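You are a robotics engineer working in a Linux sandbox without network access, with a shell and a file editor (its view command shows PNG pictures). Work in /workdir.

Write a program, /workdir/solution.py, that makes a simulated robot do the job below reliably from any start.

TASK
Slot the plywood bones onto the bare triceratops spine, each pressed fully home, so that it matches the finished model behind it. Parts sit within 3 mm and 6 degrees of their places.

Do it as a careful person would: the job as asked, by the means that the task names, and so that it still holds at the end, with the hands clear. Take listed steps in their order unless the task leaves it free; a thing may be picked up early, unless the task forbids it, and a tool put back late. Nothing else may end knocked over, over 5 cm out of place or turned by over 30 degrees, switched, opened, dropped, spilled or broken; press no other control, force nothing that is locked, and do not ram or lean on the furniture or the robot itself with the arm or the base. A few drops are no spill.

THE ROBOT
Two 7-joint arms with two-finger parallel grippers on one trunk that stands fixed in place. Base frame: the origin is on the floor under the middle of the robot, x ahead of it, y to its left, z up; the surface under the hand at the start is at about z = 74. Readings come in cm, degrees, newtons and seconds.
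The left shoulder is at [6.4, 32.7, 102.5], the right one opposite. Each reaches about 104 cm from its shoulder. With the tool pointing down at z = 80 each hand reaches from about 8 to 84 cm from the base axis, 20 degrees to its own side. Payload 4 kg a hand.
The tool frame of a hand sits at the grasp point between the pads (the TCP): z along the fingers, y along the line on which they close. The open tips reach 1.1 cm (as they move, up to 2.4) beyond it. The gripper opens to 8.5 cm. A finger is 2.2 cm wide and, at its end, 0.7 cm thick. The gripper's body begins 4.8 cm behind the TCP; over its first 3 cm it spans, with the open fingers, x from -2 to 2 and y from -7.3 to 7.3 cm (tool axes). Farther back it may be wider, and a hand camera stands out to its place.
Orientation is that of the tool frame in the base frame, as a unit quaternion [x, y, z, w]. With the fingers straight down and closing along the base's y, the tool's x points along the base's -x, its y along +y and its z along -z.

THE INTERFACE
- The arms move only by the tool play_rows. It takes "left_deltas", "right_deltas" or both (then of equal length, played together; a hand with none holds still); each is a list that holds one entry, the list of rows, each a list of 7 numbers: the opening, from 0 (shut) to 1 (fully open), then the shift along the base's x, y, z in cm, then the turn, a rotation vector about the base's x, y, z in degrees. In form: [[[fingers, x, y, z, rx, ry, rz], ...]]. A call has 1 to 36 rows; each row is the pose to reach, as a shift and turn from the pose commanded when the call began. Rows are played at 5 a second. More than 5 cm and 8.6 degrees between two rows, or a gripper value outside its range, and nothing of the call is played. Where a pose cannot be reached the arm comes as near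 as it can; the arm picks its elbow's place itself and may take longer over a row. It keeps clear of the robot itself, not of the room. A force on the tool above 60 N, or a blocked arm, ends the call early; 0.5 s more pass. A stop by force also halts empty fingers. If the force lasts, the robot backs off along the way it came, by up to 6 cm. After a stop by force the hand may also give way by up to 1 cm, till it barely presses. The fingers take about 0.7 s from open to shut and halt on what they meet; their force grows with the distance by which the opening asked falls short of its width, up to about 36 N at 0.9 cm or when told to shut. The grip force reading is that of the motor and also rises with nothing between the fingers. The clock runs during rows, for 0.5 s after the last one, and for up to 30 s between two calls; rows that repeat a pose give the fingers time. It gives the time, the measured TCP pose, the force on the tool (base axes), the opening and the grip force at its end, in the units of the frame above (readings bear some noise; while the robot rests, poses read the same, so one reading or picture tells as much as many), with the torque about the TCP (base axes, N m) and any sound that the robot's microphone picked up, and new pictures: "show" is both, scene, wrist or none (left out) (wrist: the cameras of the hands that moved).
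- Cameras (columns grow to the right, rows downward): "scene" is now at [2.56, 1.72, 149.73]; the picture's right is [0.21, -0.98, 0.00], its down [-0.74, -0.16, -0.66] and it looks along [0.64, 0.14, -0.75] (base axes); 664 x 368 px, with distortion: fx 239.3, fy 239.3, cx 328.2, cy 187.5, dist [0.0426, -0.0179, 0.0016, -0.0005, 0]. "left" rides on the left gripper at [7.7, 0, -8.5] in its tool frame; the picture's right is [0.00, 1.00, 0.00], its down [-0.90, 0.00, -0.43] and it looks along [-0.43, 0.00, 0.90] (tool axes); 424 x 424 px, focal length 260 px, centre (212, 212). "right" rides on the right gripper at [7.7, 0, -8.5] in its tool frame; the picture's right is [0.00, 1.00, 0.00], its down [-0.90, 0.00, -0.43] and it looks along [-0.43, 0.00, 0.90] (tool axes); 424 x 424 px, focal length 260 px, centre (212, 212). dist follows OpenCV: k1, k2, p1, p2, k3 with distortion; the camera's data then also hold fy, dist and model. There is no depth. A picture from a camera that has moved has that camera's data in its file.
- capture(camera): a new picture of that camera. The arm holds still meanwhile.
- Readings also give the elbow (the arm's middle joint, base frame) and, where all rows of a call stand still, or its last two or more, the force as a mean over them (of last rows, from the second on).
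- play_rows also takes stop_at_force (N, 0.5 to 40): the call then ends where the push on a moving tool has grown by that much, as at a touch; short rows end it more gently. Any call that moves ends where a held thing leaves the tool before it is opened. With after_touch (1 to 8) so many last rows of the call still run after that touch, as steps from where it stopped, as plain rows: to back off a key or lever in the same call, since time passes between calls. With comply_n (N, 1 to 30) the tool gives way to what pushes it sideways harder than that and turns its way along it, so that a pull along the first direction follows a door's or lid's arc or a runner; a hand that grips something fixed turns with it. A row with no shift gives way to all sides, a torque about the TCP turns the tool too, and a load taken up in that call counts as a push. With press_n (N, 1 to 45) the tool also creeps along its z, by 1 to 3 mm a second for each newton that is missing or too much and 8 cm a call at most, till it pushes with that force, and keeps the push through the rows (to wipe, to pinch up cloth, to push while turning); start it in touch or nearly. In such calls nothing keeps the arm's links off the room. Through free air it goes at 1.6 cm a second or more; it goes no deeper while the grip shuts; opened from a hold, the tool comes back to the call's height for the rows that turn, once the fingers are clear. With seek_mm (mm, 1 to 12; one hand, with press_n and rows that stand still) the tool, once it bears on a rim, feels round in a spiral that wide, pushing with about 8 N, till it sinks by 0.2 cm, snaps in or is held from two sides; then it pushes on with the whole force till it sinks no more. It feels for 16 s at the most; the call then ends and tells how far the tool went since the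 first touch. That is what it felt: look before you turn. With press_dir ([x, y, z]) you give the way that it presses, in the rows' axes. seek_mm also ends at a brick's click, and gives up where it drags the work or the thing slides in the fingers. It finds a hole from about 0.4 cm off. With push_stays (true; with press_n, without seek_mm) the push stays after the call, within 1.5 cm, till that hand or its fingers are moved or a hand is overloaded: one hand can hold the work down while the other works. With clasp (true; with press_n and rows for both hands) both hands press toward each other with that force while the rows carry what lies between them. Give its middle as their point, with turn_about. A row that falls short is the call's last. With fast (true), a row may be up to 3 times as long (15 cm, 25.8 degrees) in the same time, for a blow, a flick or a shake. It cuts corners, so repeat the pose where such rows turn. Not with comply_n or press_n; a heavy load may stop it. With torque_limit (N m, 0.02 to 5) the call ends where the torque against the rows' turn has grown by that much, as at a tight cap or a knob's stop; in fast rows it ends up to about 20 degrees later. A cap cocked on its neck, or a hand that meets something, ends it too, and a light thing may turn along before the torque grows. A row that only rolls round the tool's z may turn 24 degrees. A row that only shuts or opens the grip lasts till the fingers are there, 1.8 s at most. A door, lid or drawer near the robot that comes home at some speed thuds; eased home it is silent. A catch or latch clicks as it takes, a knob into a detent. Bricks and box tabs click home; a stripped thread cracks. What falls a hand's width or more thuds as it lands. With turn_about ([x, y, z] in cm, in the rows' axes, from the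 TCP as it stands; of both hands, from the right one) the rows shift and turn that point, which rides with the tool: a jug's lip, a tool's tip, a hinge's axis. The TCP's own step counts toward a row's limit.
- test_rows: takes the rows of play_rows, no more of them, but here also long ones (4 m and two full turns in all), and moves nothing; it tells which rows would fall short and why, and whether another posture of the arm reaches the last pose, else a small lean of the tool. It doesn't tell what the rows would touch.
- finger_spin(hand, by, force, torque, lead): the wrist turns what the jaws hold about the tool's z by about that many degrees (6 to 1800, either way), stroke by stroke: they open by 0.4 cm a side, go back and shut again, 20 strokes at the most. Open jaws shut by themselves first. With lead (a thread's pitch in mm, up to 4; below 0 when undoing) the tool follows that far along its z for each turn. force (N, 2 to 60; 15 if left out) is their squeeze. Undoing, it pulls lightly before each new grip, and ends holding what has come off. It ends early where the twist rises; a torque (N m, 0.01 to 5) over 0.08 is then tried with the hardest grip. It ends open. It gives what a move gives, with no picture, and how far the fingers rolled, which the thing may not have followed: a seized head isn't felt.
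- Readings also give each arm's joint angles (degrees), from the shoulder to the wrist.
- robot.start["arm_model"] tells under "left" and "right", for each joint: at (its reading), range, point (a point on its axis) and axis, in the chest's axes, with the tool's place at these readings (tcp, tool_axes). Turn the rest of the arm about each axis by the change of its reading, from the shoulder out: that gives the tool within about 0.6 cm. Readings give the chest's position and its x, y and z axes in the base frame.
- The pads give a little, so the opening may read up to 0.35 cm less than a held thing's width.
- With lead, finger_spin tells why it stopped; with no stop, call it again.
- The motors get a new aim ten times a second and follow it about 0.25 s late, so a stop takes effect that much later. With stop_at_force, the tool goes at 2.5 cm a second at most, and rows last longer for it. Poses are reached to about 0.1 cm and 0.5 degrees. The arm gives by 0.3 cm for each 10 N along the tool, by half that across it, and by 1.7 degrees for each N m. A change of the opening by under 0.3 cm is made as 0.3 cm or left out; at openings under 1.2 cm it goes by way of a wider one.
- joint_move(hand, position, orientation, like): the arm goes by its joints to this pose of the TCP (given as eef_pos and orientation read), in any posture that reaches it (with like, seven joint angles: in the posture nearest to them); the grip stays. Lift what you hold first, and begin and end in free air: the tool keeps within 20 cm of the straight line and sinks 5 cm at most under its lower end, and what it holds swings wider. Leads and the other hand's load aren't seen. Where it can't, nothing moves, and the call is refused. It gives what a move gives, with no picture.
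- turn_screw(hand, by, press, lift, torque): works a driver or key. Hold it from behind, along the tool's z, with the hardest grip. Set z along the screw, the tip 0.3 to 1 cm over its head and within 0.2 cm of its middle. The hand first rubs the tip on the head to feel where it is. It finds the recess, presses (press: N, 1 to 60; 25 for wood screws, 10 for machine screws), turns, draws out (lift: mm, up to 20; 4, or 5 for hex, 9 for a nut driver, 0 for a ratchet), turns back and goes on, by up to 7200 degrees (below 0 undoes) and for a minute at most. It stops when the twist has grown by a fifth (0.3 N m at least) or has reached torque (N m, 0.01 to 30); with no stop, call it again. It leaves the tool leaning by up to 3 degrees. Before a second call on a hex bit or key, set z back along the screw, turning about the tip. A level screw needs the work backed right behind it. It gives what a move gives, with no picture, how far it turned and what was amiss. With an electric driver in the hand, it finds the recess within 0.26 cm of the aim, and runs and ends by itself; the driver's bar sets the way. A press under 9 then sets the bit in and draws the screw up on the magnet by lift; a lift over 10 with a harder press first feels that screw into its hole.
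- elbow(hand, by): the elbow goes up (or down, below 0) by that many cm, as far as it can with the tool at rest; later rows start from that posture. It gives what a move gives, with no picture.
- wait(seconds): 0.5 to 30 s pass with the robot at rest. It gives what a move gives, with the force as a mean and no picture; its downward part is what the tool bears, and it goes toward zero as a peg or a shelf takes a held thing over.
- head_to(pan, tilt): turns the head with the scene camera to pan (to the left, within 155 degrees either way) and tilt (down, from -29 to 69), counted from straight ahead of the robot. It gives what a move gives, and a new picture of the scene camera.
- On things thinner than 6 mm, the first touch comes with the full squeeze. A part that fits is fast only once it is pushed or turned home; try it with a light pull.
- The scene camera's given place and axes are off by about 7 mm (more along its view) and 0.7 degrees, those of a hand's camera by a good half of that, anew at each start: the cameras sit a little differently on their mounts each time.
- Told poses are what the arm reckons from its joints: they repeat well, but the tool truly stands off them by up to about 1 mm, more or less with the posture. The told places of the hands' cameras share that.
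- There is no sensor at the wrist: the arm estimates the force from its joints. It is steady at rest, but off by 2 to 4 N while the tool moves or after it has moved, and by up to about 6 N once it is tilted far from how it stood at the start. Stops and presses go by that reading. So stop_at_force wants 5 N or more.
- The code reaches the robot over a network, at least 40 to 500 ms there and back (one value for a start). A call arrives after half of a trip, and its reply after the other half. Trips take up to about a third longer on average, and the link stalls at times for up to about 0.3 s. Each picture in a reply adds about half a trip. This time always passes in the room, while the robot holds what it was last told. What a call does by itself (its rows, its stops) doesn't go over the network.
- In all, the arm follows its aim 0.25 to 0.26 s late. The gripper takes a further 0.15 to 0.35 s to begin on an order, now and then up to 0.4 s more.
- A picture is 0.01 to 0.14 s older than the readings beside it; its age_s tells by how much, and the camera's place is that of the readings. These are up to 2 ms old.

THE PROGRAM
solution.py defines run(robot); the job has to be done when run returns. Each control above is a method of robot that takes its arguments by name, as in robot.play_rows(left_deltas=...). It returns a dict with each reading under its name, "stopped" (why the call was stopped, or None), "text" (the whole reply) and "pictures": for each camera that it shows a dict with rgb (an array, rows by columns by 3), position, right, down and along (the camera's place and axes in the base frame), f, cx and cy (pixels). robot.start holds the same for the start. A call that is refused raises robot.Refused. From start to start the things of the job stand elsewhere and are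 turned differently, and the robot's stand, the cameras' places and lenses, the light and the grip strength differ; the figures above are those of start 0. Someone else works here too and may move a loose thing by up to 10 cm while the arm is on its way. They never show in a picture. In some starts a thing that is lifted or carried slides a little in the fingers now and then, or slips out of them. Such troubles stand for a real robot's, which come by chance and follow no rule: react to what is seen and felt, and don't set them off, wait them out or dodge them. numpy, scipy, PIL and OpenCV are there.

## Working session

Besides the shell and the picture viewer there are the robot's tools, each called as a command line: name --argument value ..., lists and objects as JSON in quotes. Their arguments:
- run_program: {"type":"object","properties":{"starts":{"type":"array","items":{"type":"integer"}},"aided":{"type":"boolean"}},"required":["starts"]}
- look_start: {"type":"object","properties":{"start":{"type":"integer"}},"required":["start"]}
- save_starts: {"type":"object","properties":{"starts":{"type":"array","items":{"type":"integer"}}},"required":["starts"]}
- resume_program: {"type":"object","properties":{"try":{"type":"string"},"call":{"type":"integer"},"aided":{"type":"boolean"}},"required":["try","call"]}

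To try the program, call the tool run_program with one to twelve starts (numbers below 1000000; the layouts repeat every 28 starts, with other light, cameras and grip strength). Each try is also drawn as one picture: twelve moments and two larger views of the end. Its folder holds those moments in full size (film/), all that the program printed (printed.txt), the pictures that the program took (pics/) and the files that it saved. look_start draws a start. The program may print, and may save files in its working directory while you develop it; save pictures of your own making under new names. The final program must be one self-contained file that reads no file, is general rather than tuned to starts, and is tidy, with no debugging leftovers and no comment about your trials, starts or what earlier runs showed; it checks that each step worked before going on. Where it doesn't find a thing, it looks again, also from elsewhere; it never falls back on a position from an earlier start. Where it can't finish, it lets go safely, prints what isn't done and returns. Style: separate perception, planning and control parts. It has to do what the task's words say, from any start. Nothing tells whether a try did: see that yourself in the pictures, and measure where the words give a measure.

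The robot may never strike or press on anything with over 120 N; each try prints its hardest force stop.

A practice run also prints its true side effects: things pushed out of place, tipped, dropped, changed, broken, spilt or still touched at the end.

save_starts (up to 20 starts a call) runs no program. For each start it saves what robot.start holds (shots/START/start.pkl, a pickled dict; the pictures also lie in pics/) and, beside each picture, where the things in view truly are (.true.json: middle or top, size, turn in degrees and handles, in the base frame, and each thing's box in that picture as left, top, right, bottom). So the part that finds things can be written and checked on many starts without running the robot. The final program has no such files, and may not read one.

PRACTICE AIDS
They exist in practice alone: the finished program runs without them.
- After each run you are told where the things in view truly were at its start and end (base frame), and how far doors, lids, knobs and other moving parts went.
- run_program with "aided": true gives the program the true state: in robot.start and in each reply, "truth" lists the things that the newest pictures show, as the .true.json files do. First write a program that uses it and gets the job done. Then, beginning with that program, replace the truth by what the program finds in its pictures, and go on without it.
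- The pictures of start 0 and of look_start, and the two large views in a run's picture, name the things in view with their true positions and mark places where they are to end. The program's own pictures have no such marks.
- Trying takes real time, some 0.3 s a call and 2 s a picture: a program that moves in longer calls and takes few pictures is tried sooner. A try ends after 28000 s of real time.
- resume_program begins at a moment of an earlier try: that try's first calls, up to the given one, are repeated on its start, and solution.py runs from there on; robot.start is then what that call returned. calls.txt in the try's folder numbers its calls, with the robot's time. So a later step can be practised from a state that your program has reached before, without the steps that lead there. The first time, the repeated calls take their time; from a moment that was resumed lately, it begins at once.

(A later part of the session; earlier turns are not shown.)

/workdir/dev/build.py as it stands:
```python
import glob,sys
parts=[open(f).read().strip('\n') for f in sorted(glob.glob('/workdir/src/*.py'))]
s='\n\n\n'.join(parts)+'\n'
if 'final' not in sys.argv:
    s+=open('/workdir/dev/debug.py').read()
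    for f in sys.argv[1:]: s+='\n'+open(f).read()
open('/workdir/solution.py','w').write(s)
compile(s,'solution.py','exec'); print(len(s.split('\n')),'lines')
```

```bash
cd /workdir && cat src/45_regrasping.py; cat dev/replay.py; cat dev/check.py; ls runs | tail -30
```

```text
# ======================================================================================
# Planning for a piece that lies loose: picking it up and passing it from hand to hand
# ======================================================================================

PLATE_NORMAL = np.array([0.0, 1.0, 0.0])
PAD_HALF = 1.1
HAND_OVER_COST = 1.5
STAND_OFF = 14
EASY_REACH = 48


class Grasp:
    """The tool's pose in a piece's frame, the width between the pads, and the gap that goes round it."""

    def __init__(self, tool, width=PLY, weakness=0.0):
        self.tool, self.width, self.weakness = tool, width, weakness
        self.gap = min(width + PICK_GAP - PLY, FULL_GAP)


def held_grasp(piece):
    """The grasp with which a piece is held now."""
    return Grasp(inverse(piece.link.pose), piece.carrier.width if piece.carrier.width > 1.5 * PLY else PLY)


def tool_at(tip, forward, closing, width):
    return pose(tip - tip_reach(width) * forward, np.array([np.cross(closing, forward), closing, forward]).T)


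def edge_contact(along, aside, half):
    """Where pads of that half width meet an outline from both sides, and how badly they sit."""
    def extremes(width):
        return np.array([along[np.abs(aside) < width].min(), along[np.abs(aside) < width].max()])

    ends = extremes(half)
    touches = [aside[(np.abs(aside) < half) & (np.abs(along - end) < 0.07)] for end in ends]
    skew = max(max(map(min, touches)) - min(map(max, touches)), 0) / (ends[1] - ends[0] + 0.1)
    slope = np.abs(extremes(half + 0.4) - ends).max() / 0.4
    flaw = 3 * skew + 2 * slope + 0.4 * max(1 - max(map(np.ptp, touches)), 0)
    return ends, flaw if skew < 0.25 and slope < 0.45 else np.inf


def edge_grasps(contact, closing, width, flaw, leans):
    """Grasps of two edges from either face. beyond is how far the tips pass the far face."""
    for normal, lean, beyond in itertools.product((PLATE_NORMAL, -PLATE_NORMAL), leans, (1.0, 0.4, 0, -0.2)):
        sideways, sine, cosine = np.cross(closing, normal), np.sin(np.radians(lean)), np.cos(np.radians(lean))
        tip = (contact + (PLY / 2 + beyond - PAD_HALF * abs(sine)) * normal
               + PAD_HALF * cosine * np.clip(lean / 30, -1, 1) * sideways)
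        weakness = flaw + (lean / (11 + 60 * max(beyond, 0))) ** 2 + 0.2 * (beyond < 0.2) + 0.8 * (beyond < 0)
        yield Grasp(tool_at(tip, cosine * normal + sine * sideways, closing, width), width, weakness)


@functools.cache
def all_grasps(kind):
    """Ways to hold a piece by its faces from any side, or by two edges."""
    plate, grasps = SHAPES[kind], []
    border = np.linspace(plate.border, np.roll(plate.border, -1, 0), 3, endpoint=False).reshape(-1, 2)
    for angle in range(0, 360, 10):
        way = turn(PLATE_NORMAL * angle) @ UP
        side = np.cross(PLATE_NORMAL, way)
        along, across = border @ way[::2], border @ side[::2]
        for offset in np.arange(across.min() + 0.3, across.max() - 0.2, 0.5):
            ends, flaw = edge_contact(along, across - offset, PAD_HALF)
            narrow_ends, narrow_flaw = edge_contact(along, across - offset, 0.4)
            for depth in (1.2, 2.2, 3.3) * (angle % 20 == 0):
                tool = tool_at(offset * side + (ends[0] + depth) * way, way, PLATE_NORMAL, PLY)
                area = pad_area(plate, tool)
                if area > 1:
                    grasps += [Grasp(tool @ pose(yaw=roll), PLY, 2 * max(1 - area / 3.5, 0) ** 2) for roll in (0, 180)]
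            if flaw < np.inf and 2 * PLY < ends[1] - ends[0] < FULL_GAP - 1.2:
                may_lean = narrow_flaw < np.inf and np.abs(narrow_ends - ends).max() < 0.2
                off_centre = abs(offset - plate.dots.mean(0) @ side)
                grasps += edge_grasps(offset * side + ends.mean() * way, way, ends[1] - ends[0], flaw + off_centre / 10,
                                      range(-60, 61, 15) if may_lean else [0])
    return grasps


def seat_cost(world, arm, piece, grasp, seat):
    """How hard it is for an arm to bring a piece into that seat with that grasp; infinite if it can't."""
    local = transform(inverse(grasp.tool), piece.plate.dots)
    pads = piece.plate.dots[(np.abs(local[:, 0]) < PAD_HALF) & (np.abs(local[:, 2] - tip_reach(PLY) + 1.9) < 1.9)]
    area, tilt = len(pads) * DOT_SPACING ** 2, np.degrees(np.arccos(np.clip(-grasp.tool[2, 2], -1, 1)))
    if grasp.width > PLY or tilt > 55 or area < 0.5:
        return np.inf
    lever = abs(pads[:, 0].mean() - SLOT_ENDS[piece.kind][0]) - (1.5 if piece.kind in CARRIERS else 0.2)
    seated = world.spine.link.pose @ seat
    strain = work_strain(arm.model, seated @ grasp.tool, LOW_HOVER)
    if lever > (2.5 if piece.kind in CARRIERS else 1.0) or strain == np.inf:
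        return np.inf
    around = surrounding_cloud(surroundings(world.group(world.spine), seated))
    if (hand_shape(RELEASE_GAP).clearance(grasp.tool, around) < 0
            or not has_room(world, seated @ grasp.tool, world.spine, 0.3, piece)):
        return np.inf
    return strain + (tilt / 22) ** 2 + tilt / 60 + 0.5 * max(lever, 0) + 3 * max(1 - area / 3, 0) ** 2


def best_seat(world, arm, piece, grasp, seat):
    """(cost, pose) of the easiest among the poses that fill a seat."""
    return min(((seat_cost(world, arm, piece, grasp, end), end) for end in equivalents(piece.kind, seat)), key=by_first)


def seating_grasps(world, arm, piece, seat):
    """Grasps with which an arm can seat a piece, as (cost, grasp); the best first."""
    arounds = [surrounding_cloud(surroundings(world.group(world.spine), world.spine.link.pose @ end))
               for end in equivalents(piece.kind, seat)]
    rated = []
    for tilt, side in itertools.product(range(-45, 46, 5), (1, -1)):
        roomy = (Grasp(tool) for _, tool in face_grasps(piece.kind, tilt, side)
                 if min(hand_shape(RELEASE_GAP).clearance(tool, around) for around in arounds) > 0.28)
        rated += [(best_seat(world, arm, piece, grasp, seat)[0], grasp) for grasp in itertools.islice(roomy, 1)]
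    return sorted((entry for entry in rated if entry[0] < np.inf), key=by_first)


def hands_fit(given, taken, margin=0.6):
    """Whether one hand can come and take a piece, and the other then let go and leave."""
    if given.tool[:3, 2] @ taken.tool[:3, 2] > 0.85 - margin / 2:
        return False
    for back, (moving, still) in itertools.product((0, 2, 4.5), ((taken, given), (given, taken))):
        tool = moving.tool @ pose((0, 0, -back))
        for gap in (moving.gap, moving.width)[:2 - bool(back)]:
            if hand_shape(still.width).clearance(still.tool, transform(tool, hand_shape(gap).cloud)) < margin:
                return False
    return True


def meeting(world, holds):
    """(strain, pose of the piece) at which the two (arm, grasp) can both hold it."""
    (_, left), (_, right) = sorted(holds, key=lambda hold: HANDS.index(hold[0].hand))
    across = unit(right.tool[:3, 2] - left.tool[:3, 2])
    forward = left.tool[:3, 2] + right.tool[:3, 2]
    forward = unit(forward if np.linalg.norm(forward) > 0.1 else np.cross(across, (1, 2, 3)))
    own = pose((left.tool[:3, 3] + right.tool[:3, 3]) / 2, np.array([forward, across, np.cross(forward, across)]).T)
    ahead = np.clip(world.table_top[:, 0].min() + 24, 46, 54)
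    best = np.inf, None
    for pitch, roll, yaw in itertools.product(range(-180, 180, 20), (0, -20, 20), (0, -25, 25)):
        frame = pose((ahead, 0, 0), turn(UP * yaw) @ turn((roll, 0, 0)) @ turn((0, pitch, 0))) @ inverse(own)
        if max((frame @ grasp.tool)[2, 2] for _, grasp in holds) < 0.2:
            lowest = min(-9, *(hand_shape(grasp.gap).lowest(frame @ grasp.tool) for _, grasp in holds))
            frame = shifted(frame, UP * (CEILING + 0.5 - lowest))
            strain = (abs(roll) + abs(yaw)) / 200
            for (arm, grasp), back in itertools.product(holds, (0, STAND_OFF)):
                strain += arm.model.strain(frame @ grasp.tool @ pose((0, 0, -back))) / 2 if strain < best[0] else 0
            if strain < best[0]:
                best = strain, frame
    return best


def stand_offs(taker, piece, grasp):
    """Poses from which a hand sees a piece that it is to take over: one from aside, if any, and one from behind."""
    giver, behind = piece.carrier, piece.pose @ grasp.tool @ pose((0, 0, -STAND_OFF))
    aside = [turned_about(behind, behind[:3, 0] * angle, piece.middle) for angle in (40, -40, 25, -25)]
    rated = [(taker.model.strain(tool) + index // 2, tool) for index, tool in enumerate(aside)
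             if taker.shape.lowest(tool) > CEILING - 3
             and giver.shape.clearance(giver.aim, transform(tool, taker.shape.cloud)) > 2.5]
    return [tool for strain, tool in sorted(rated, key=by_first)[:1] if strain < np.inf] + [behind]


class Relay:
    """Finds the hand-overs after which some hand can seat a piece."""

    def __init__(self, world, arms, piece, seat):
        self.world, self.piece, self.seat = world, piece, seat
        self.other = dict(zip(arms, arms[::-1]))
        self.finals = {arm: seating_grasps(world, arm, piece, seat) for arm in arms}

    def cheapest(self, arm, held, options, limit):
        """Of the options (cost, grasp) for the other hand, the cheapest that it can take over."""
        best, tried = (limit, None, None), 0
        for cost, grasp in options:
            if cost + HAND_OVER_COST >= best[0] - 0.3 or tried == 6:
                break
            if hands_fit(held, grasp):
                strain, frame = meeting(self.world, ((arm, held), (self.other[arm], grasp)))
                best, tried = min(best, (cost + HAND_OVER_COST + strain, grasp, frame), key=by_first), tried + 1
        return best

    def between(self, arm, held, limit):
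        """Options (cost, grasp) with which the other hand can hold a piece while this one takes it anew."""
        finals = [grasp for _, grasp in self.finals[arm][:4]]
        ways = np.array([finals[0].tool[:3, 2], held.tool[:3, 2]])
        opposed = sorted(all_grasps(self.piece.kind),
                         key=lambda grasp: grasp.weakness + (ways @ grasp.tool[:3, 2] + 0.2).clip(0).sum())
        usable = (grasp for grasp in opposed[:600:3]
                  if hands_fit(held, grasp) and any(hands_fit(grasp, final) for final in finals))
        return sorted(((grasp.weakness + self.cheapest(self.other[arm], grasp, self.finals[arm], limit)[0], grasp)
                       for grasp in itertools.islice(usable, 6)), key=by_first)

    def plan(self, arm, held, limit=IMPOSSIBLE, twice=True):
        """(cost, grasp for the other hand, where they meet); no grasp where this hand is to keep the piece."""
        best = min(best_seat(self.world, arm, self.piece, held, self.seat)[0], limit), None, None
        best = min(best, self.cheapest(arm, held, self.finals[self.other[arm]], best[0]), key=by_first)
        if twice and self.finals[arm] and best[0] > self.finals[arm][0][0] + 2 * HAND_OVER_COST + 1.5:
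            best = min(best, self.cheapest(arm, held, self.between(arm, held, best[0]), best[0]), key=by_first)
        return best


def sweep(shift, height):
    """The shifts along a move and a rise after it."""
    return np.vstack([np.linspace(0, shift, int(np.linalg.norm(shift) / 0.4) + 2),
                      np.linspace(shift, shift + UP * height, int(height / 0.4) + 2)])


class Clutter:
    """What stands around a loose piece."""

    def __init__(self, world, piece):
        self.world, self.piece, self.own = world, piece, cloud([piece])
        ground = world.ground()
        plywood, blocks = cloud([body for body in world.bodies() if body not in ground + [piece]]), cloud(ground)
        self.plywood, self.blocks = (points[np.linalg.norm(points - piece.middle, axis=1) < 38]
                                     for points in (plywood, blocks))
        self.rise = min(self.plywood[:, 2].max(initial=piece.middle[2] + 3), CEILING) - self.own[:, 2].min()

    def clear(self, gap, tool, shifts, also=()):
        """Whether the hand touches nothing at these shifts from a pose; its tips may rest on the ground."""
        shape = hand_shape(gap)
        if self.world.above_ground(transform(tool, shape.corners) + shifts[:, None, None]).min() < -0.06:
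            return False
        return all(shape.clearance(shifted(tool, shift), points) > margin
                   for shift in shifts for points, margin in ((self.plywood, 0.2), (self.blocks, -0.06), *also))

    def passable(self, arm, gap, tool, shift, also=()):
        """Whether the hand can go from a pose by a shift, and then up and away."""
        return (work_strain(arm.model, shifted(tool, shift), 3) < np.inf
                and self.clear(gap, tool, sweep(shift, self.rise + 2)[::2], also))

    def entry(self, arm, gap, tool, also=()):
        """The shift back from a pose at which the hand can come down to it, or None."""
        shifts = np.outer((2.5, 0, 5, 9), -tool[:3, 2])
        return next((shift for shift in shifts if self.passable(arm, gap, tool, shift, also)), None)

    def friction(self, shifts):
        """How hard the piece rubs on things while it goes by these shifts."""
        middle = self.piece.middle + shifts[-1] / 2
        near = self.plywood[np.linalg.norm((self.plywood - middle)[:, :2], axis=1) < 6 + np.linalg.norm(shifts[-1, :2]) / 2]
        room = self.piece.plate.distances(transform(inverse(self.piece.pose), near - shifts[:, None])).min(1, initial=1)
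        room = np.minimum(room, self.world.above_ground(self.own[::4] + shifts[:, None]).min(1))
        return 3 * np.clip(min(room[0], 0) - 0.06 - room, 0, None).sum() + np.clip(0.3 - room, 0, 0.3).sum() / 10

    def exits(self):
        """Moves that free the piece for a rise, as (cost, shift); the best first."""
        ways = [turn(UP * side) @ (np.cos(slope), 0, np.sin(slope))
                for side in range(0, 360, 20) for slope in (0.1, 0.5, 1.0)]
        ways += [sign * axis for axis in self.piece.pose[:3, :3].T for sign in (1, -1) if sign * axis[2] > 0.05]
        shifts = [np.zeros(3)] + [way * length for way in ways for length in (1.5, 3, 5.5, 9)]
        costs = [self.friction(sweep(shift, self.rise)) + np.linalg.norm(shift) / 15 for shift in shifts]
        return sorted(zip(costs, shifts), key=by_first)


class Approach:
    """A way to get at a piece: the tool comes down at the shift entry from its pose, and leaves by the shift leave."""

    def __init__(self, arm, grasp, tool, entry, leave, cost):
        self.arm, self.grasp, self.tool, self.entry, self.leave, self.cost = arm, grasp, tool, entry, leave, cost


def repeats(piece, tool, failed):
    """How much a pose of the tool is like the failed ones, which are given in the piece's frame."""
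    return sum(np.exp(-np.sum((np.array(separation(tool, piece.pose @ old)) / (1.5, 20)) ** 2)) for old in failed)


def plan_pickup(world, arms, piece, seat, failed):
    """The best way to lift a loose piece so that it can be seated, or None. failed are tool poses to shun."""
    clutter, relay, frame = Clutter(world, piece), Relay(world, arms, piece, seat), piece.pose
    exits, candidates = [entry for entry in clutter.exits() if entry[0] < 4], []
    for arm in arms:
        onward = min(passes * HAND_OVER_COST + min((cost for cost, _ in relay.finals[last]), default=4.5)
                     for passes, last in ((1, relay.other[arm]), (2.2, arm)))
        for cost, grasp in relay.finals[arm] + [(grasp.weakness + onward, grasp) for grasp in all_grasps(piece.kind)]:
            tool = frame @ grasp.tool
            if tool[2, 2] < -0.3 and hand_shape(grasp.width).lowest(tool) > TABLE_HEIGHT - 0.06:
                own = work_strain(arm.model, tool, 3) + 1 + tool[2, 2] + 3 * repeats(piece, tool, failed)
                candidates.append((own + cost, own, arm, grasp, tool))
    best, tried = None, 0
    for hope, own, arm, grasp, tool in sorted(candidates, key=by_first):
        limit = best.cost if best else IMPOSSIBLE
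        if hope > limit - 0.5 or tried == 12:
            break
        if not all(clutter.clear(gap, tool, np.zeros((1, 3))) for gap in (grasp.gap, grasp.width)):
            continue
        entry = clutter.entry(arm, grasp.gap, tool, [(clutter.own, 0.3)])
        ways = exits[:5] + [(cost, shift) for cost, shift in exits[5:] if unit(shift) @ tool[:3, 2] < -0.75][:5]
        leave = entry is not None and next((way for way in ways if clutter.passable(arm, grasp.width, tool, way[1])), None)
        if leave:
            tried, cost = tried + 1, own + grasp.weakness + leave[0]
            cost += relay.plan(arm, grasp, limit - cost, twice=tried < 4 or not best)[0]
            if cost < limit - 1e-6:
                best = Approach(arm, grasp, tool, entry, leave[1], cost)
    return best


def touches(clutter, arms, options):
    """Those of the options (cost, tool) in which the shut fingers fit, as (cost, arm, tool)."""
    for cost, tool in options:
        strains = {arm: work_strain(arm.model, tool, 2) for arm in arms}
        if min(strains.values()) < np.inf and clutter.clear(0, tool, np.zeros((1, 3))):
            yield from ((cost + strain, arm, tool) for arm, strain in strains.items() if strain < np.inf)


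def plan_touch(clutter, rated, shift):
    """The cheapest of the touches to which the hand can come, and from which it can go by a shift; or None."""
    for cost, arm, tool in sorted(rated, key=by_first)[:150]:
        if clutter.clear(0, tool, sweep(shift, 0)[::2]):
            entry = clutter.entry(arm, 0, shifted(tool, UP), [(clutter.own, 0.3)])
            if entry is not None and clutter.passable(arm, 0, shifted(tool, UP + shift), entry):
                return Approach(arm, None, tool, entry, shift, cost)
    return None


def plan_push(world, arm, piece):
    """A way to press on a piece that stands in its slot, straight over the slot, or None."""
    clutter, border, x = Clutter(world, piece), piece.plate.border, SLOT_ENDS[piece.kind][0]
    top = transform(piece.pose, (x, 0, border[np.abs(border[:, 0] - x) < 0.3, 1].max()))
    options = [((lean / 20) ** 2, pose(top - tip_reach(0) * axes[:, 2], axes))
               for lean, axes in leaning_axes((10, 20, 30, 40), 30)]
    return plan_touch(clutter, touches(clutter, [arm], options), np.zeros(3))


def upper_spots(points):
    """A few places, well apart, on the upper side of a cloud."""
    spots = []
    for point, near in zip(points, cKDTree(points[:, :2]).query_ball_point(points[:, :2], 0.7)):
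        spot = points[near][points[near, 2] > point[2] - 0.25].mean(0)
        if points[near, 2].max() < point[2] + 0.15 and all(np.linalg.norm(spot - old) > 1.6 for old in spots):
            spots.append(spot)
    return spots


def plan_drag(world, arms, piece, failed):
    """A way to draw a loose piece into the open with a fingertip on it, or None. failed are tool poses to shun."""
    clutter, options = Clutter(world, piece), []
    things = cKDTree(np.vstack([clutter.plywood, piece.middle + 50])[:, :2])
    corners = np.array([(x, y, tip_reach(0)) for x in (-PAD_HALF, PAD_HALF) for y in (-0.7, 0.7)])
    for spot, (lean, axes) in itertools.product(upper_spots(clutter.own), leaning_axes((12, 30, 50), 20)):
        tips = corners @ axes.T
        tool = pose(spot - np.average(tips, 0, np.exp(-5 * tips[:, 2])), axes)
        options.append(((lean / 50) ** 2 + 3 * repeats(piece, tool, failed), tool))
    rated = list(touches(clutter, arms, options))

    def hindrance(shift):
        goal = piece.middle + shift
        remoteness = min(abs(np.linalg.norm((goal - arm.model.shoulder)[:2]) - EASY_REACH) for arm in arms)
        room = things.query((clutter.own + shift)[:, :2])[0].clip(0, 4).mean()
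        return (0.4 * clutter.friction(sweep(shift, 0)) - room + 0.1 * max(remoteness - 12, 0)
                + max(8 - world.inside_table(goal), 0))

    shifts = [length * turn(UP * side)[:, 0] for side in range(0, 360, 20) for length in (3, 5.5, 8)]
    for shift in sorted(shifts, key=hindrance)[:20]:
        leading = [(cost + (piece.middle - transform(tool, UP * tip_reach(0))) @ unit(shift) / 2, arm, tool)
                   for cost, arm, tool in rated]
        plan = plan_touch(clutter, leading, shift)
        if plan:
            return plan
    return None


def in_slot(world, piece, seat):
    """The pose that fills a seat and just over which the piece stands, or None."""
    for end in equivalents(piece.kind, seat):
        off = deviation(*(frame @ pose(slot_end(piece.kind)) for frame in (world.spine.link.pose @ end, piece.pose)))
        if np.linalg.norm(off[:2]) < 0.3 and off[2] < 1 and np.linalg.norm(off[3:]) < 5:
            return end
    return None


def free_place(world, arm, piece):
    """A tool pose at which a held piece touches the table, well away from everything else."""
    things = cKDTree(cloud([body for body in world.bodies() if body is not piece])[:, :2])
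    spots = lattice((30, -50, TABLE_HEIGHT), (70, 50, TABLE_HEIGHT), 4).reshape(-1, 3)
    room = np.minimum(things.query(spots[:, :2])[0], world.inside_table(spots) - 3)
    tools = [pose(spot + UP * load_points(world, arm)[:, 2].max(), tool_axes(arm.model.heading(spot))) for spot in spots]
    return min(zip(room, tools), key=lambda entry: work_strain(arm.model, entry[1], 15) - min(entry[0], 15))[1]
"""python3 dev/replay.py RUN [pictures-from-call [to-call]]: runs the present source on a recorded try."""
import sys,pickle,glob,os
exec(open('/workdir/dev/load.py').read())
exec(compile(open('/workdir/dev/debug.py').read(),'debug','exec'))
for f in os.environ.get('ADD','').split(): exec(compile(open(f).read(),f,'exec'))
class Done(BaseException): pass
class Fake:
    class Refused(Exception): pass
        s.start,s.log=pickle.load(open(path+'/log.pkl','rb')); s.i=0
    def __getattr__(s,name):
        def f(**k):
            if s.i>=len(s.log) or s.i>=STOP: raise Done()
            n,kk,r=s.log[s.i]; s.i+=1
            if n!=name or set(k)!=set(kk): print('DIVERGED at',s.i,n,name,set(k),set(kk)); raise Done()
            if isinstance(r,str): raise s.Refused(r)
            return r
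        return f
path=glob.glob(f'/workdir/runs/{sys.argv[1]}*')[0]
FROM=int(sys.argv[2]) if len(sys.argv)>2 else 10**9; STOP=int(sys.argv[3]) if len(sys.argv)>3 else 10**9
IMS=[]
def hook(scenes,ratings):
    if _STATE['n']>=FROM:
        for v,b in scenes:
            im=overlay(v,b); cv2.putText(im,f"#{_STATE['n']} {max(ratings):.2f}",(10,50),0,1.6,(0,0,255),3); IMS.append(im)
_STATE['hook']=hook; _STATE['replay']=True; _STATE['folder']='/workdir/cases/'+path.split('/')[-1]; os.makedirs(_STATE['folder'],exist_ok=True)
if __name__=='__main__':
    try: run(Fake(path))
    except Done: pass
    if IMS: montage(IMS[:12],2 if len(IMS)<5 else 3,scale=.7 if len(IMS)<5 else .5)
"""End poses as told after each run: spine, mid, long, short, hip, hind, hind, shoulder, fore, fore, frill (x y z yaw)."""
import sys, numpy as np
WANT = {  # in the spine's frame (x from its middle, |y|, z)
 'mid':(-3.625,0,85.4),'long':(-0.825,0,84.6),'short':(1.975,0,85.8),'hip':(-6.425,0,86.1),'hind':(-7.33,3.5,81.8),
 'shoulder':(4.775,0,85.6),'fore':(5.7,3.5,81.4),'frill':(8.175,0,86.1)}
NAMES=['mid','long','short','hip','hind','hind','shoulder','fore','fore','frill']
for line in open(sys.argv[1]):
    start,rest=line.split(':'); v=np.array(rest.replace(';',' ').split(),float).reshape(11,4)
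    a=np.radians(v[0,3]); R=np.array([[np.cos(a),np.sin(a)],[-np.sin(a),np.cos(a)]])
    errs,angs,sides=[],[],{}
    for n,p in zip(NAMES,v[1:]):
        xy=R@(p[:2]-v[0,:2]); w=WANT[n]
        errs.append(np.linalg.norm([xy[0]-w[0],abs(xy[1])-w[1],p[2]-w[2]]))
        per=360 if n in('hind','fore') else 180
        angs.append(abs((p[3]-v[0,3]+per/2)%per-per/2)); sides.setdefault(n,[]).append(np.sign(xy[1]))
    print(start,'worst %.1f mm (%s), %d deg'%(10*max(errs),NAMES[int(np.argmax(errs))],max(angs)),'legs on both sides',sum(sides['hind'])==0==sum(sides['fore']))
035_start1070
035_start1078
035_start1091
035_start1094
036_start1012
036_start167
036_start171
036_start172
036_start173
036_start175
036_start176
036_start178
036_start179
036_start181
036_start185
036_start186
037_start187
037_start188
037_start189
037_start190
037_start191
037_start192
037_start193
037_start194
037_start197
037_start202
037_start205
037_start210
038_start187
039_start187
```

```bash
cd /workdir && python3 dev/build.py final && awk 'length>124' solution.py | wc -l && grep -nE "open\(|pickle|truth|_STATE|import " solution.py && diff solution.py final_run035.py; cp solution.py final_run040.py; cp -r src src_ctx13
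```

```text
2756 lines
0
5:import copy
6:import functools
7:import itertools
8:import operator
10:import cv2
11:import numpy as np
12:from scipy.ndimage import gaussian_filter, map_coordinates
13:from scipy.spatial import ConvexHull, cKDTree
14:from scipy.spatial.transform import Rotation
2105:    def open(self, gap):
2111:        self.open(0)
2335:        arm.open(PICK_GAP)
2338:        arm.open(PICK_GAP)
2349:            arm.open(PICK_GAP)
2442:        arm.open(0)
2475:        arm.open(plan.grasp.gap)
2484:        arm.open(plan.grasp.gap)
2495:        arm.open(min(arm.width + 4, FULL_GAP))
2510:        taker.open(grasp.gap)
2527:        leaver.open((held if leaver is giver else grasp).gap)
2653:        arm.open(RELEASE_GAP)
2698:                    arm.open(max(arm.width, PLY) + PICK_GAP - PLY)
901c901
<     board.measured = bool(board.measured or seen)
---
>     board.measured = board.measured or seen > 0
```

run_program --starts '[211,212,213,214,215,216,217,218,219,220,221,222]' --aided false

```text
start 211: the program ran to its end; ended at 596 s after 247 calls; force stops 0; side effects: none; picture: runs/040_start211/film.png
truly, at the start (base frame, cm): dinosaur spine middle [61.6, -7.6, 80.8], turned -76.0 degrees; middle rib middle [59.0, 29.4, 78.1], turned -178.0 degrees; long rib middle [63.3, 30.3, 78.9], turned -178.0 degrees; short rib middle [54.6, 29.2, 77.4], turned -178.0 degrees; brown hip bone middle [63.7, 20.8, 77.3], turned -178.0 degrees; green hind leg middle [68.8, -32.7, 79.6], turned -91.0 degrees; green hind leg middle [68.7, -40.7, 79.6], turned -91.0 degrees; yellow shoulder bone middle [59.3, 20.6, 77.3], turned -178.0 degrees; blue foreleg middle [63.8, -32.7, 79.3], turned -91.0 degrees; blue foreleg middle [63.7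, -40.7, 79.3], turned -91.0 degrees; orange frill middle [55.0, 19.9, 77.7], turned -178.0 degrees; bone holder middle [59.2, 24.6, 74.9], turned -88.0 degrees; leg holder middle [66.3, -36.7, 74.9], turned -91.0 degrees
truly, at the end (base frame, cm): dinosaur spine middle [61.6, -7.6, 80.8], turned -76.0 degrees; middle rib middle [60.7, -4.2, 85.4], turned -75.0 degrees; long rib middle [61.4, -6.9, 84.6], turned -75.0 degrees; short rib middle [62.1, -9.6, 85.8], turned -75.0 degrees; brown hip bone middle [60.0, -1.5, 86.1], turned -75.0 degrees; green hind leg middle [63.2, 0.2, 81.8], turned -76.0 degrees; green hind leg middle [56.4, -1.5, 81.8], turned -76.0 degrees; yellow shoulder bone middle [62.8, -12.3, 85.6], turned -75.0 degrees; blue foreleg middle [59.7, -14.2, 81.4], turned -75.0 degrees; blue foreleg middle [66.5, -12.3, 81.4], turned -75.0 degrees; orange frill middle [63.7, -15.6, 86.1], turned 104.0 degrees

start 212: the program ran to its end; ended at 742 s after 273 calls; force stops 0; side effects: none; picture: runs/040_start212/film.png
truly, at the start (base frame, cm): dinosaur spine middle [59.7, -12.2, 80.8], turned 156.0 degrees; middle rib middle [70.0, 19.0, 78.1], turned 159.0 degrees; long rib middle [74.3, 18.1, 78.9], turned 159.0 degrees; short rib middle [65.9, 20.5, 77.4], turned 159.0 degrees; brown hip bone middle [71.0, 9.2, 77.3], turned 159.0 degrees; green hind leg middle [60.6, -33.4, 79.6], turned -72.0 degrees; green hind leg middle [63.0, -41.0, 79.6], turned -72.0 degrees; yellow shoulder bone middle [66.9, 10.7, 77.3], turned 159.0 degrees; blue foreleg middle [55.8, -34.9, 79.3], turned -72.0 degrees; blue foreleg middle [58.2, -42.5, 79.3], turned -72.0 degrees; orange frill middle [62.6, 11.8, 77.7],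 turned 159.0 degrees; leg holder middle [59.4, -37.9, 74.9], turned -72.0 degrees; bone holder middle [68.3, 14.5, 74.9], turned -111.0 degrees
truly, at the end (base frame, cm): dinosaur spine middle [59.7, -12.2, 80.8], turned 156.0 degrees; middle rib middle [63.0, -13.7, 85.4], turned 156.0 degrees; long rib middle [60.4, -12.5, 84.6], turned -24.0 degrees; short rib middle [57.9, -11.4, 85.8], turned -24.0 degrees; brown hip bone middle [65.5, -14.8, 86.1], turned 156.0 degrees; green hind leg middle [64.9, -18.4, 81.8], turned 156.0 degrees; green hind leg middle [67.7, -12.0, 81.8], turned 156.0 degrees; yellow shoulder bone middle [55.3, -10.2, 85.6], turned 156.0 degrees; blue foreleg middle [53.0, -13.0, 81.4], turned 156.0 degrees; blue foreleg middle [55.9, -6.6, 81.4], turned 156.0 degrees; orange frill middle [52.2, -8.8, 86.1], turned 156.0 degrees; leg holder middle [59.3, -38.0, 74.9], turned -72.0 degrees
hind leg: the grasp does not suit its seat

start 213: the program ran to its end; ended at 600 s after 249 calls; force stops 0; side effects: none; picture: runs/040_start213/film.png
truly, at the start (base frame, cm): dinosaur spine middle [51.6, -4.2, 80.8], turned -26.0 degrees; middle rib middle [54.2, 37.0, 78.1], turned -170.0 degrees; long rib middle [58.4, 38.5, 78.9], turned -170.0 degrees; short rib middle [49.8, 36.2, 77.4], turned -170.0 degrees; brown hip bone middle [60.1, 29.2, 77.3], turned -170.0 degrees; green hind leg middle [56.3, -32.3, 79.6], turned -120.0 degrees; green hind leg middle [52.3, -39.2, 79.6], turned -120.0 degrees; yellow shoulder bone middle [55.7, 28.4, 77.3], turned -170.0 degrees; blue foreleg middle [52.0, -29.8, 79.3], turned -120.0 degrees; blue foreleg middle [47.9, -36.7, 79.3], turned -120.0 degrees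; orange frill middle [51.5, 27.1, 77.7], turned -170.0 degrees; bone holder middle [55.0, 32.3, 74.9], turned -80.0 degrees; leg holder middle [52.1, -34.5, 74.9], turned -120.0 degrees
truly, at the end (base frame, cm): dinosaur spine middle [51.7, -4.2, 80.8], turned -26.0 degrees; middle rib middle [48.5, -2.7, 85.4], turned 154.0 degrees; long rib middle [51.0, -3.9, 84.6], turned -26.0 degrees; short rib middle [53.5, -5.1, 85.8], turned 154.0 degrees; brown hip bone middle [45.9, -1.5, 86.1], turned 154.0 degrees; green hind leg middle [43.7, -4.3, 81.8], turned -26.0 degrees; green hind leg middle [46.7, 2.1, 81.8], turned -26.0 degrees; yellow shoulder bone middle [56.1, -6.3, 85.6], turned -26.0 degrees; blue foreleg middle [55.4, -9.9, 81.4], turned -25.0 degrees; blue foreleg middle [58.4, -3.6, 81.4], turned -25.0 degrees; orange frill middle [59.1, -7.8, 86.1], turned 155.0 degrees; leg holder middle [52.1, -34.4, 74.9], turned -120.0 degrees; bone holder middle [55.1, 32.3, 74.9], turned -80.0 degrees

start 214: the program ran to its end; ended at 587 s after 241 calls; force stops 0; side effects: none; picture: runs/040_start214/film.png
truly, at the start (base frame, cm): dinosaur spine middle [57.2, -15.2, 80.8], turned -155.0 degrees; middle rib middle [60.2, 17.8, 78.1], turned -153.0 degrees; long rib middle [63.8, 20.5, 78.9], turned -153.0 degrees; short rib middle [56.3, 15.8, 77.4], turned -153.0 degrees; brown hip bone middle [68.2, 12.0, 77.3], turned -153.0 degrees; green hind leg middle [64.7, -37.5, 79.6], turned -117.0 degrees; green hind leg middle [61.0, -44.6, 79.6], turned -117.0 degrees; yellow shoulder bone middle [64.3, 10.0, 77.3], turned -153.0 degrees; blue foreleg middle [60.2, -35.2, 79.3], turned -117.0 degrees; blue foreleg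 middle [56.6, -42.3, 79.3], turned -117.0 degrees; orange frill middle [60.6, 7.5, 77.7], turned -153.0 degrees; bone holder middle [62.4, 13.6, 74.9], turned -63.0 degrees; leg holder middle [60.6, -39.8, 74.9], turned -117.0 degrees
truly, at the end (base frame, cm): dinosaur spine middle [57.2, -15.2, 80.8], turned -155.0 degrees; middle rib middle [60.4, -13.7, 85.4], turned -155.0 degrees; long rib middle [57.9, -14.9, 84.6], turned -155.0 degrees; short rib middle [55.3, -16.1, 85.8], turned -155.0 degrees; brown hip bone middle [62.9, -12.5, 86.1], turned -155.0 degrees; green hind leg middle [62.2, -9.0, 81.8], turned -155.0 degrees; green hind leg middle [65.2, -15.3, 81.8], turned -155.0 degrees; yellow shoulder bone middle [52.8, -17.2, 85.6], turned -155.0 degrees; blue foreleg middle [50.4, -14.5, 81.4], turned -155.0 degrees; blue foreleg middle [53.4, -20.8, 81.4], turned -155.0 degrees; orange frill middle [49.7, -18.7, 86.1], turned -155.0 degrees; leg holder middle [60.5, -39.8, 74.9], turned -118.0 degrees

start 215: the program ran to its end; ended at 857 s after 316 calls; force stops 0; side effects: none; picture: runs/040_start215/film.png
truly, at the start (base frame, cm): dinosaur spine middle [68.0, -2.4, 80.8], turned -127.0 degrees; middle rib middle [69.8, 36.4, 78.1], turned 162.0 degrees; long rib middle [74.2, 35.7, 78.9], turned 162.0 degrees; short rib middle [65.6, 37.8, 77.4], turned 162.0 degrees; brown hip bone middle [71.3, 26.7, 77.3], turned 162.0 degrees; green hind leg middle [59.4, -26.7, 79.6], turned -91.0 degrees; green hind leg middle [59.3, -34.7, 79.6], turned -91.0 degrees; yellow shoulder bone middle [67.1, 28.0, 77.3], turned 162.0 degrees; blue foreleg middle [54.4, -26.6, 79.3], turned -91.0 degrees; blue foreleg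 middle [54.3, -34.6, 79.3], turned -91.0 degrees; orange frill middle [62.8, 28.9, 77.7], turned 162.0 degrees; leg holder middle [56.9, -30.6, 74.9], turned -91.0 degrees
truly, at the end (base frame, cm): dinosaur spine middle [68.0, -2.4, 80.8], turned -127.0 degrees; middle rib middle [70.2, 0.4, 85.4], turned 52.0 degrees; long rib middle [68.5, -1.8, 84.6], turned 52.0 degrees; short rib middle [66.7, -4.0, 85.8], turned 52.0 degrees; brown hip bone middle [71.9, 2.6, 86.1], turned 52.0 degrees; green hind leg middle [75.2, 1.2, 81.8], turned -128.0 degrees; green hind leg middle [69.6, 5.5, 81.8], turned -127.0 degrees; yellow shoulder bone middle [65.0, -6.2, 85.6], turned 52.0 degrees; blue foreleg middle [61.7, -4.8, 81.4], turned -128.0 degrees; blue foreleg middle [67.2, -9.1, 81.4], turned -128.0 degrees; orange frill middle [63.0, -8.9, 86.1], turned 52.0 degrees; leg holder middle [56.8, -30.6, 74.9], turned -91.0 degrees
hind leg: the grasp does not suit its seat
hind leg: the grasp does not suit its seat

start 216: the program ran to its end; ended at 671 s after 253 calls; force stops 0; side effects: none; picture: runs/040_start216/film.png
truly, at the start (base frame, cm): dinosaur spine middle [65.3, 0.3, 80.8], turned -102.0 degrees; middle rib middle [60.4, 37.3, 78.1], turned 154.0 degrees; long rib middle [64.7, 36.0, 78.9], turned 154.0 degrees; short rib middle [56.4, 39.2, 77.4], turned 154.0 degrees; brown hip bone middle [60.5, 27.4, 77.3], turned 154.0 degrees; green hind leg middle [76.2, -30.7, 79.6], turned -108.0 degrees; green hind leg middle [73.7, -38.3, 79.6], turned -108.0 degrees; yellow shoulder bone middle [56.6, 29.3, 77.3], turned 154.0 degrees; blue foreleg middle [71.5, -29.1, 79.3], turned -108.0 degrees; blue foreleg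 middle [68.9, -36.7, 79.3], turned -108.0 degrees; orange frill middle [52.4, 30.8, 77.7], turned 154.0 degrees; bone holder middle [58.3, 32.9, 74.9], turned -116.0 degrees; leg holder middle [72.6, -33.7, 74.9], turned -108.0 degrees
truly, at the end (base frame, cm): dinosaur spine middle [65.3, 0.3, 80.8], turned -102.0 degrees; middle rib middle [66.0, 3.8, 85.4], turned 78.0 degrees; long rib middle [65.4, 1.1, 84.6], turned 78.0 degrees; short rib middle [64.8, -1.7, 85.8], turned 78.0 degrees; brown hip bone middle [66.6, 6.5, 86.1], turned 78.0 degrees; green hind leg middle [63.4, 8.1, 81.8], turned -102.0 degrees; green hind leg middle [70.2, 6.6, 81.8], turned -103.0 degrees; yellow shoulder bone middle [64.2, -4.4, 85.6], turned 78.0 degrees; blue foreleg middle [60.6, -4.6, 81.4], turned -102.0 degrees; blue foreleg middle [67.5, -6.1, 81.4], turned -102.0 degrees; orange frill middle [63.5, -7.7, 86.1], turned 78.0 degrees; bone holder middle [58.2, 33.0, 74.9], turned -116.0 degrees

start 217: the program ran to its end; ended at 606 s after 245 calls; force stops 0; side effects: none; picture: runs/040_start217/film.png
truly, at the start (base frame, cm): dinosaur spine middle [62.6, -4.7, 80.8], turned 99.0 degrees; middle rib middle [72.2, 29.7, 78.1], turned 180.0 degrees; long rib middle [76.6, 30.4, 78.9], turned 180.0 degrees; short rib middle [67.8, 29.7, 77.4], turned 180.0 degrees; brown hip bone middle [76.5, 20.9, 77.3], turned 180.0 degrees; green hind leg middle [66.7, -30.8, 79.6], turned -114.0 degrees; green hind leg middle [63.4, -38.1, 79.6], turned -114.0 degrees; yellow shoulder bone middle [72.1, 20.9, 77.3], turned 180.0 degrees; blue foreleg middle [62.1, -28.7, 79.3], turned -114.0 degrees; blue foreleg middle [58.9, -36.1,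 79.3], turned -114.0 degrees; orange frill middle [67.7, 20.4, 77.7], turned 180.0 degrees; leg holder middle [62.8, -33.4, 74.9], turned -114.0 degrees
truly, at the end (base frame, cm): dinosaur spine middle [62.6, -4.7, 80.8], turned 99.0 degrees; middle rib middle [63.2, -8.2, 85.4], turned -81.0 degrees; long rib middle [62.7, -5.4, 84.6], turned -81.0 degrees; short rib middle [62.3, -2.6, 85.8], turned -81.0 degrees; brown hip bone middle [63.6, -10.9, 86.1], turned -81.0 degrees; green hind leg middle [67.2, -11.3, 81.8], turned 99.0 degrees; green hind leg middle [60.3, -12.3, 81.8], turned 99.0 degrees; yellow shoulder bone middle [61.9, 0.1, 85.6], turned -81.0 degrees; blue foreleg middle [65.2, 1.6, 81.4], turned 99.0 degrees; blue foreleg middle [58.3, 0.5, 81.4], turned 99.0 degrees; orange frill middle [61.3, 3.5, 86.1], turned -81.0 degrees; leg holder middle [62.8, -33.4, 74.9], turned -114.0 degrees

start 218: the program ran to its end; ended at 724 s after 264 calls; force stops 0; side effects: none; picture: runs/040_start218/film.png
truly, at the start (base frame, cm): dinosaur spine middle [51.9, 10.3, 80.8], turned -123.0 degrees; middle rib middle [53.1, 45.7, 78.1], turned 155.0 degrees; long rib middle [57.3, 44.5, 78.9], turned 155.0 degrees; short rib middle [49.1, 47.6, 77.4], turned 155.0 degrees; brown hip bone middle [53.3, 35.9, 77.3], turned 155.0 degrees; green hind leg middle [60.4, -21.9, 79.6], turned -124.0 degrees; green hind leg middle [55.9, -28.5, 79.6], turned -124.0 degrees; yellow shoulder bone middle [49.3, 37.8, 77.3], turned 155.0 degrees; blue foreleg middle [56.3, -19.0, 79.3], turned -124.0 degrees; blue foreleg middle [51.8, -25.7, 79.3], turned -124.0 degrees; orange frill middle [45.1, 39.2, 77.7], turned 155.0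 degrees; bone holder middle [51.0, 41.4, 74.9], turned -115.0 degrees; leg holder middle [56.1, -23.7, 74.9], turned -124.0 degrees
truly, at the end (base frame, cm): dinosaur spine middle [51.9, 10.3, 80.8], turned -123.0 degrees; middle rib middle [53.8, 13.3, 85.4], turned 57.0 degrees; long rib middle [52.3, 10.9, 84.6], turned 58.0 degrees; short rib middle [50.8, 8.6, 85.8], turned 58.0 degrees; brown hip bone middle [55.3, 15.6, 86.1], turned 56.0 degrees; green hind leg middle [52.9, 18.3, 81.8], turned -123.0 degrees; green hind leg middle [58.7, 14.3, 81.9], turned -124.0 degrees; yellow shoulder bone middle [49.3, 6.2, 85.6], turned 57.0 degrees; blue foreleg middle [45.8, 7.3, 81.4], turned -123.0 degrees; blue foreleg middle [51.7, 3.5, 81.4], turned -123.0 degrees; orange frill middle [47.4, 3.3, 86.1], turned 57.0 degrees; bone holder middle [50.9, 41.4, 74.9], turned -115.0 degrees
hind leg: it is not seen to be home

start 219: the program ran to its end; ended at 693 s after 259 calls; force stops 0; side effects: none; picture: runs/040_start219/film.png
truly, at the start (base frame, cm): dinosaur spine middle [69.1, 0.8, 80.8], turned 82.0 degrees; middle rib middle [74.9, 39.6, 78.1], turned 149.0 degrees; long rib middle [79.0, 37.9, 78.9], turned 149.0 degrees; short rib middle [71.1, 41.9, 77.4], turned 149.0 degrees; brown hip bone middle [74.1, 29.8, 77.3], turned 149.0 degrees; green hind leg middle [74.8, -28.3, 79.6], turned -111.0 degrees; green hind leg middle [71.9, -35.8, 79.6], turned -111.0 degrees; yellow shoulder bone middle [70.3, 32.1, 77.3], turned 149.0 degrees; blue foreleg middle [70.2, -26.5, 79.3], turned -111.0 degrees; blue foreleg middle [67.2, -33.9, 79.3], turned -111.0 degrees; orange frill middle [66.3, 33.9, 77.7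], turned 149.0 degrees; bone holder middle [72.4, 35.5, 74.9], turned -121.0 degrees
truly, at the end (base frame, cm): dinosaur spine middle [65.4, -0.9, 80.8], turned 62.0 degrees; middle rib middle [63.7, -4.0, 85.4], turned 62.0 degrees; long rib middle [65.0, -1.5, 84.6], turned 62.0 degrees; short rib middle [66.3, 1.0, 85.8], turned 62.0 degrees; brown hip bone middle [62.4, -6.5, 86.1], turned 62.0 degrees; green hind leg middle [65.1, -8.9, 81.8], turned 62.0 degrees; green hind leg middle [58.9, -5.6, 81.8], turned 62.0 degrees; yellow shoulder bone middle [67.6, 3.4, 85.6], turned 62.0 degrees; blue foreleg middle [71.2, 2.6, 81.4], turned 62.0 degrees; blue foreleg middle [65.0, 5.9, 81.4], turned 62.0 degrees; orange frill middle [69.2, 6.4, 86.1], turned 62.0 degrees

start 220: the program ran to its end; ended at 684 s after 252 calls; force stops 0; side effects: none; picture: runs/040_start220/film.png
truly, at the start (base frame, cm): dinosaur spine middle [61.1, -3.7, 80.8], turned 143.0 degrees; middle rib middle [52.5, 28.3, 78.1], turned -147.0 degrees; long rib middle [55.8, 31.3, 78.9], turned -147.0 degrees; short rib middle [48.8, 25.9, 77.4], turned -147.0 degrees; brown hip bone middle [61.0, 23.2, 77.3], turned -147.0 degrees; green hind leg middle [59.1, -29.2, 79.6], turned -114.0 degrees; green hind leg middle [55.9, -36.4, 79.6], turned -114.0 degrees; yellow shoulder bone middle [57.3, 20.9, 77.3], turned -147.0 degrees; blue foreleg middle [54.6, -27.1, 79.3], turned -114.0 degrees; blue foreleg middle [51.3, -34.4, 79.3], turned -114.0 degrees; orange frill middle [53.8, 18.1, 77.7], turned -147.0 degrees; bone holder middle [55.1, 24.3, 74.9], turned -57.0 degrees; leg holder middle [55.2, -31.7, 74.9], turned -114.0 degrees
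truly, at the end (base frame, cm): dinosaur spine middle [57.8, -1.8, 80.8], turned 143.0 degrees; middle rib middle [60.6, -3.9, 85.4], turned 143.0 degrees; long rib middle [58.4, -2.2, 84.6], turned 143.0 degrees; short rib middle [56.2, -0.5, 85.8], turned 143.0 degrees; brown hip bone middle [62.9, -5.6, 86.1], turned 143.0 degrees; green hind leg middle [65.7, -3.3, 81.8], turned 143.0 degrees; green hind leg middle [61.4, -8.9, 81.8], turned 143.0 degrees; yellow shoulder bone middle [53.9, 1.2, 85.6], turned 143.0 degrees; blue foreleg middle [55.3, 4.5, 81.4], turned 143.0 degrees; blue foreleg middle [51.1, -1.1, 81.4], turned 143.0 degrees; orange frill middle [51.2, 3.2, 86.1], turned 143.0 degrees; leg holder middle [55.3, -31.8, 74.9], turned -114.0 degrees

start 221: the program ran to its end; ended at 560 s after 238 calls; force stops 0; side effects: none; picture: runs/040_start221/film.png
truly, at the start (base frame, cm): dinosaur spine middle [48.3, -6.2, 80.8], turned 174.0 degrees; middle rib middle [57.1, 23.1, 78.1], turned -161.0 degrees; long rib middle [61.0, 25.1, 78.9], turned -161.0 degrees; short rib middle [52.9, 21.6, 77.4], turned -161.0 degrees; brown hip bone middle [64.1, 16.1, 77.3], turned -161.0 degrees; green hind leg middle [56.7, -32.4, 79.6], turned -90.0 degrees; green hind leg middle [56.8, -40.4, 79.6], turned -90.0 degrees; yellow shoulder bone middle [59.9, 14.7, 77.3], turned -161.0 degrees; blue foreleg middle [51.7, -32.5, 79.3], turned -90.0 degrees; blue foreleg middle [51.8, -40.5, 79.3], turned -90.0 degrees; orange frill middle [55.9, 12.8, 77.7], turned -161.0 degrees; leg holder middle [54.3, -36.4, 74.9], turned -90.0 degrees; bone holder middle [58.6, 18.5, 74.9], turned -71.0 degrees
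truly, at the end (base frame, cm): dinosaur spine middle [48.3, -6.2, 80.8], turned 174.0 degrees; middle rib middle [51.9, -6.6, 85.4], turned 174.0 degrees; long rib middle [49.1, -6.3, 84.6], turned 174.0 degrees; short rib middle [46.3, -6.0, 85.8], turned 174.0 degrees; brown hip bone middle [54.6, -6.9, 86.1], turned 174.0 degrees; green hind leg middle [55.1, -10.4, 81.8], turned 174.0 degrees; green hind leg middle [55.8, -3.5, 81.8], turned 174.0 degrees; yellow shoulder bone middle [43.5, -5.7, 85.6], turned 174.0 degrees; blue foreleg middle [42.2, -9.1, 81.4], turned 174.0 degrees; blue foreleg middle [42.9, -2.1, 81.4], turned 174.0 degrees; orange frill middle [40.1, -5.3, 86.1], turned 174.0 degrees; leg holder middle [54.2, -36.4, 74.9], turned -90.0 degrees

start 222: the program ran to its end; ended at 789 s after 271 calls; force stops 0; side effects: none; picture: runs/040_start222/film.png
truly, at the start (base frame, cm): dinosaur spine middle [69.4, 3.7, 80.8], turned -153.0 degrees; middle rib middle [50.3, 35.9, 78.1], turned -143.0 degrees; long rib middle [53.4, 39.1, 78.9], turned -143.0 degrees; short rib middle [46.8, 33.2, 77.4], turned -143.0 degrees; brown hip bone middle [59.1, 31.4, 77.3], turned -143.0 degrees; green hind leg middle [63.6, -22.5, 79.6], turned -59.0 degrees; green hind leg middle [67.7, -29.3, 79.6], turned -59.0 degrees; yellow shoulder bone middle [55.6, 28.8, 77.3], turned -143.0 degrees; blue foreleg middle [59.3, -25.0, 79.3], turned -59.0 degrees; blue foreleg middle [63.4, -31.9, 79.3], turned -59.0 degrees; orange frill middle [52.4, 25.8, 77.7], turned -143.0 degrees; bone holder middle [53.2, 32.0, 74.9], turned -53.0 degrees; leg holder middle [63.5, -27.2, 74.9], turned -59.0 degrees
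truly, at the end (base frame, cm): dinosaur spine middle [66.3, 1.8, 80.8], turned -153.0 degrees; middle rib middle [69.4, 3.4, 85.4], turned -153.0 degrees; long rib middle [67.0, 2.1, 84.6], turned -153.0 degrees; short rib middle [64.5, 0.8, 85.8], turned -153.0 degrees; brown hip bone middle [71.9, 4.7, 86.1], turned -153.0 degrees; green hind leg middle [74.3, 1.9, 81.8], turned -153.0 degrees; green hind leg middle [71.1, 8.2, 81.8], turned -153.0 degrees; yellow shoulder bone middle [62.0, -0.4, 85.6], turned -153.0 degrees; blue foreleg middle [62.7, -4.0, 81.4], turned -153.0 degrees; blue foreleg middle [59.5, 2.2, 81.4], turned -153.0 degrees; orange frill middle [58.9, -2.0, 86.1], turned -153.0 degrees; bone holder middle [53.2, 32.0, 74.9], turned -53.0 degrees
```

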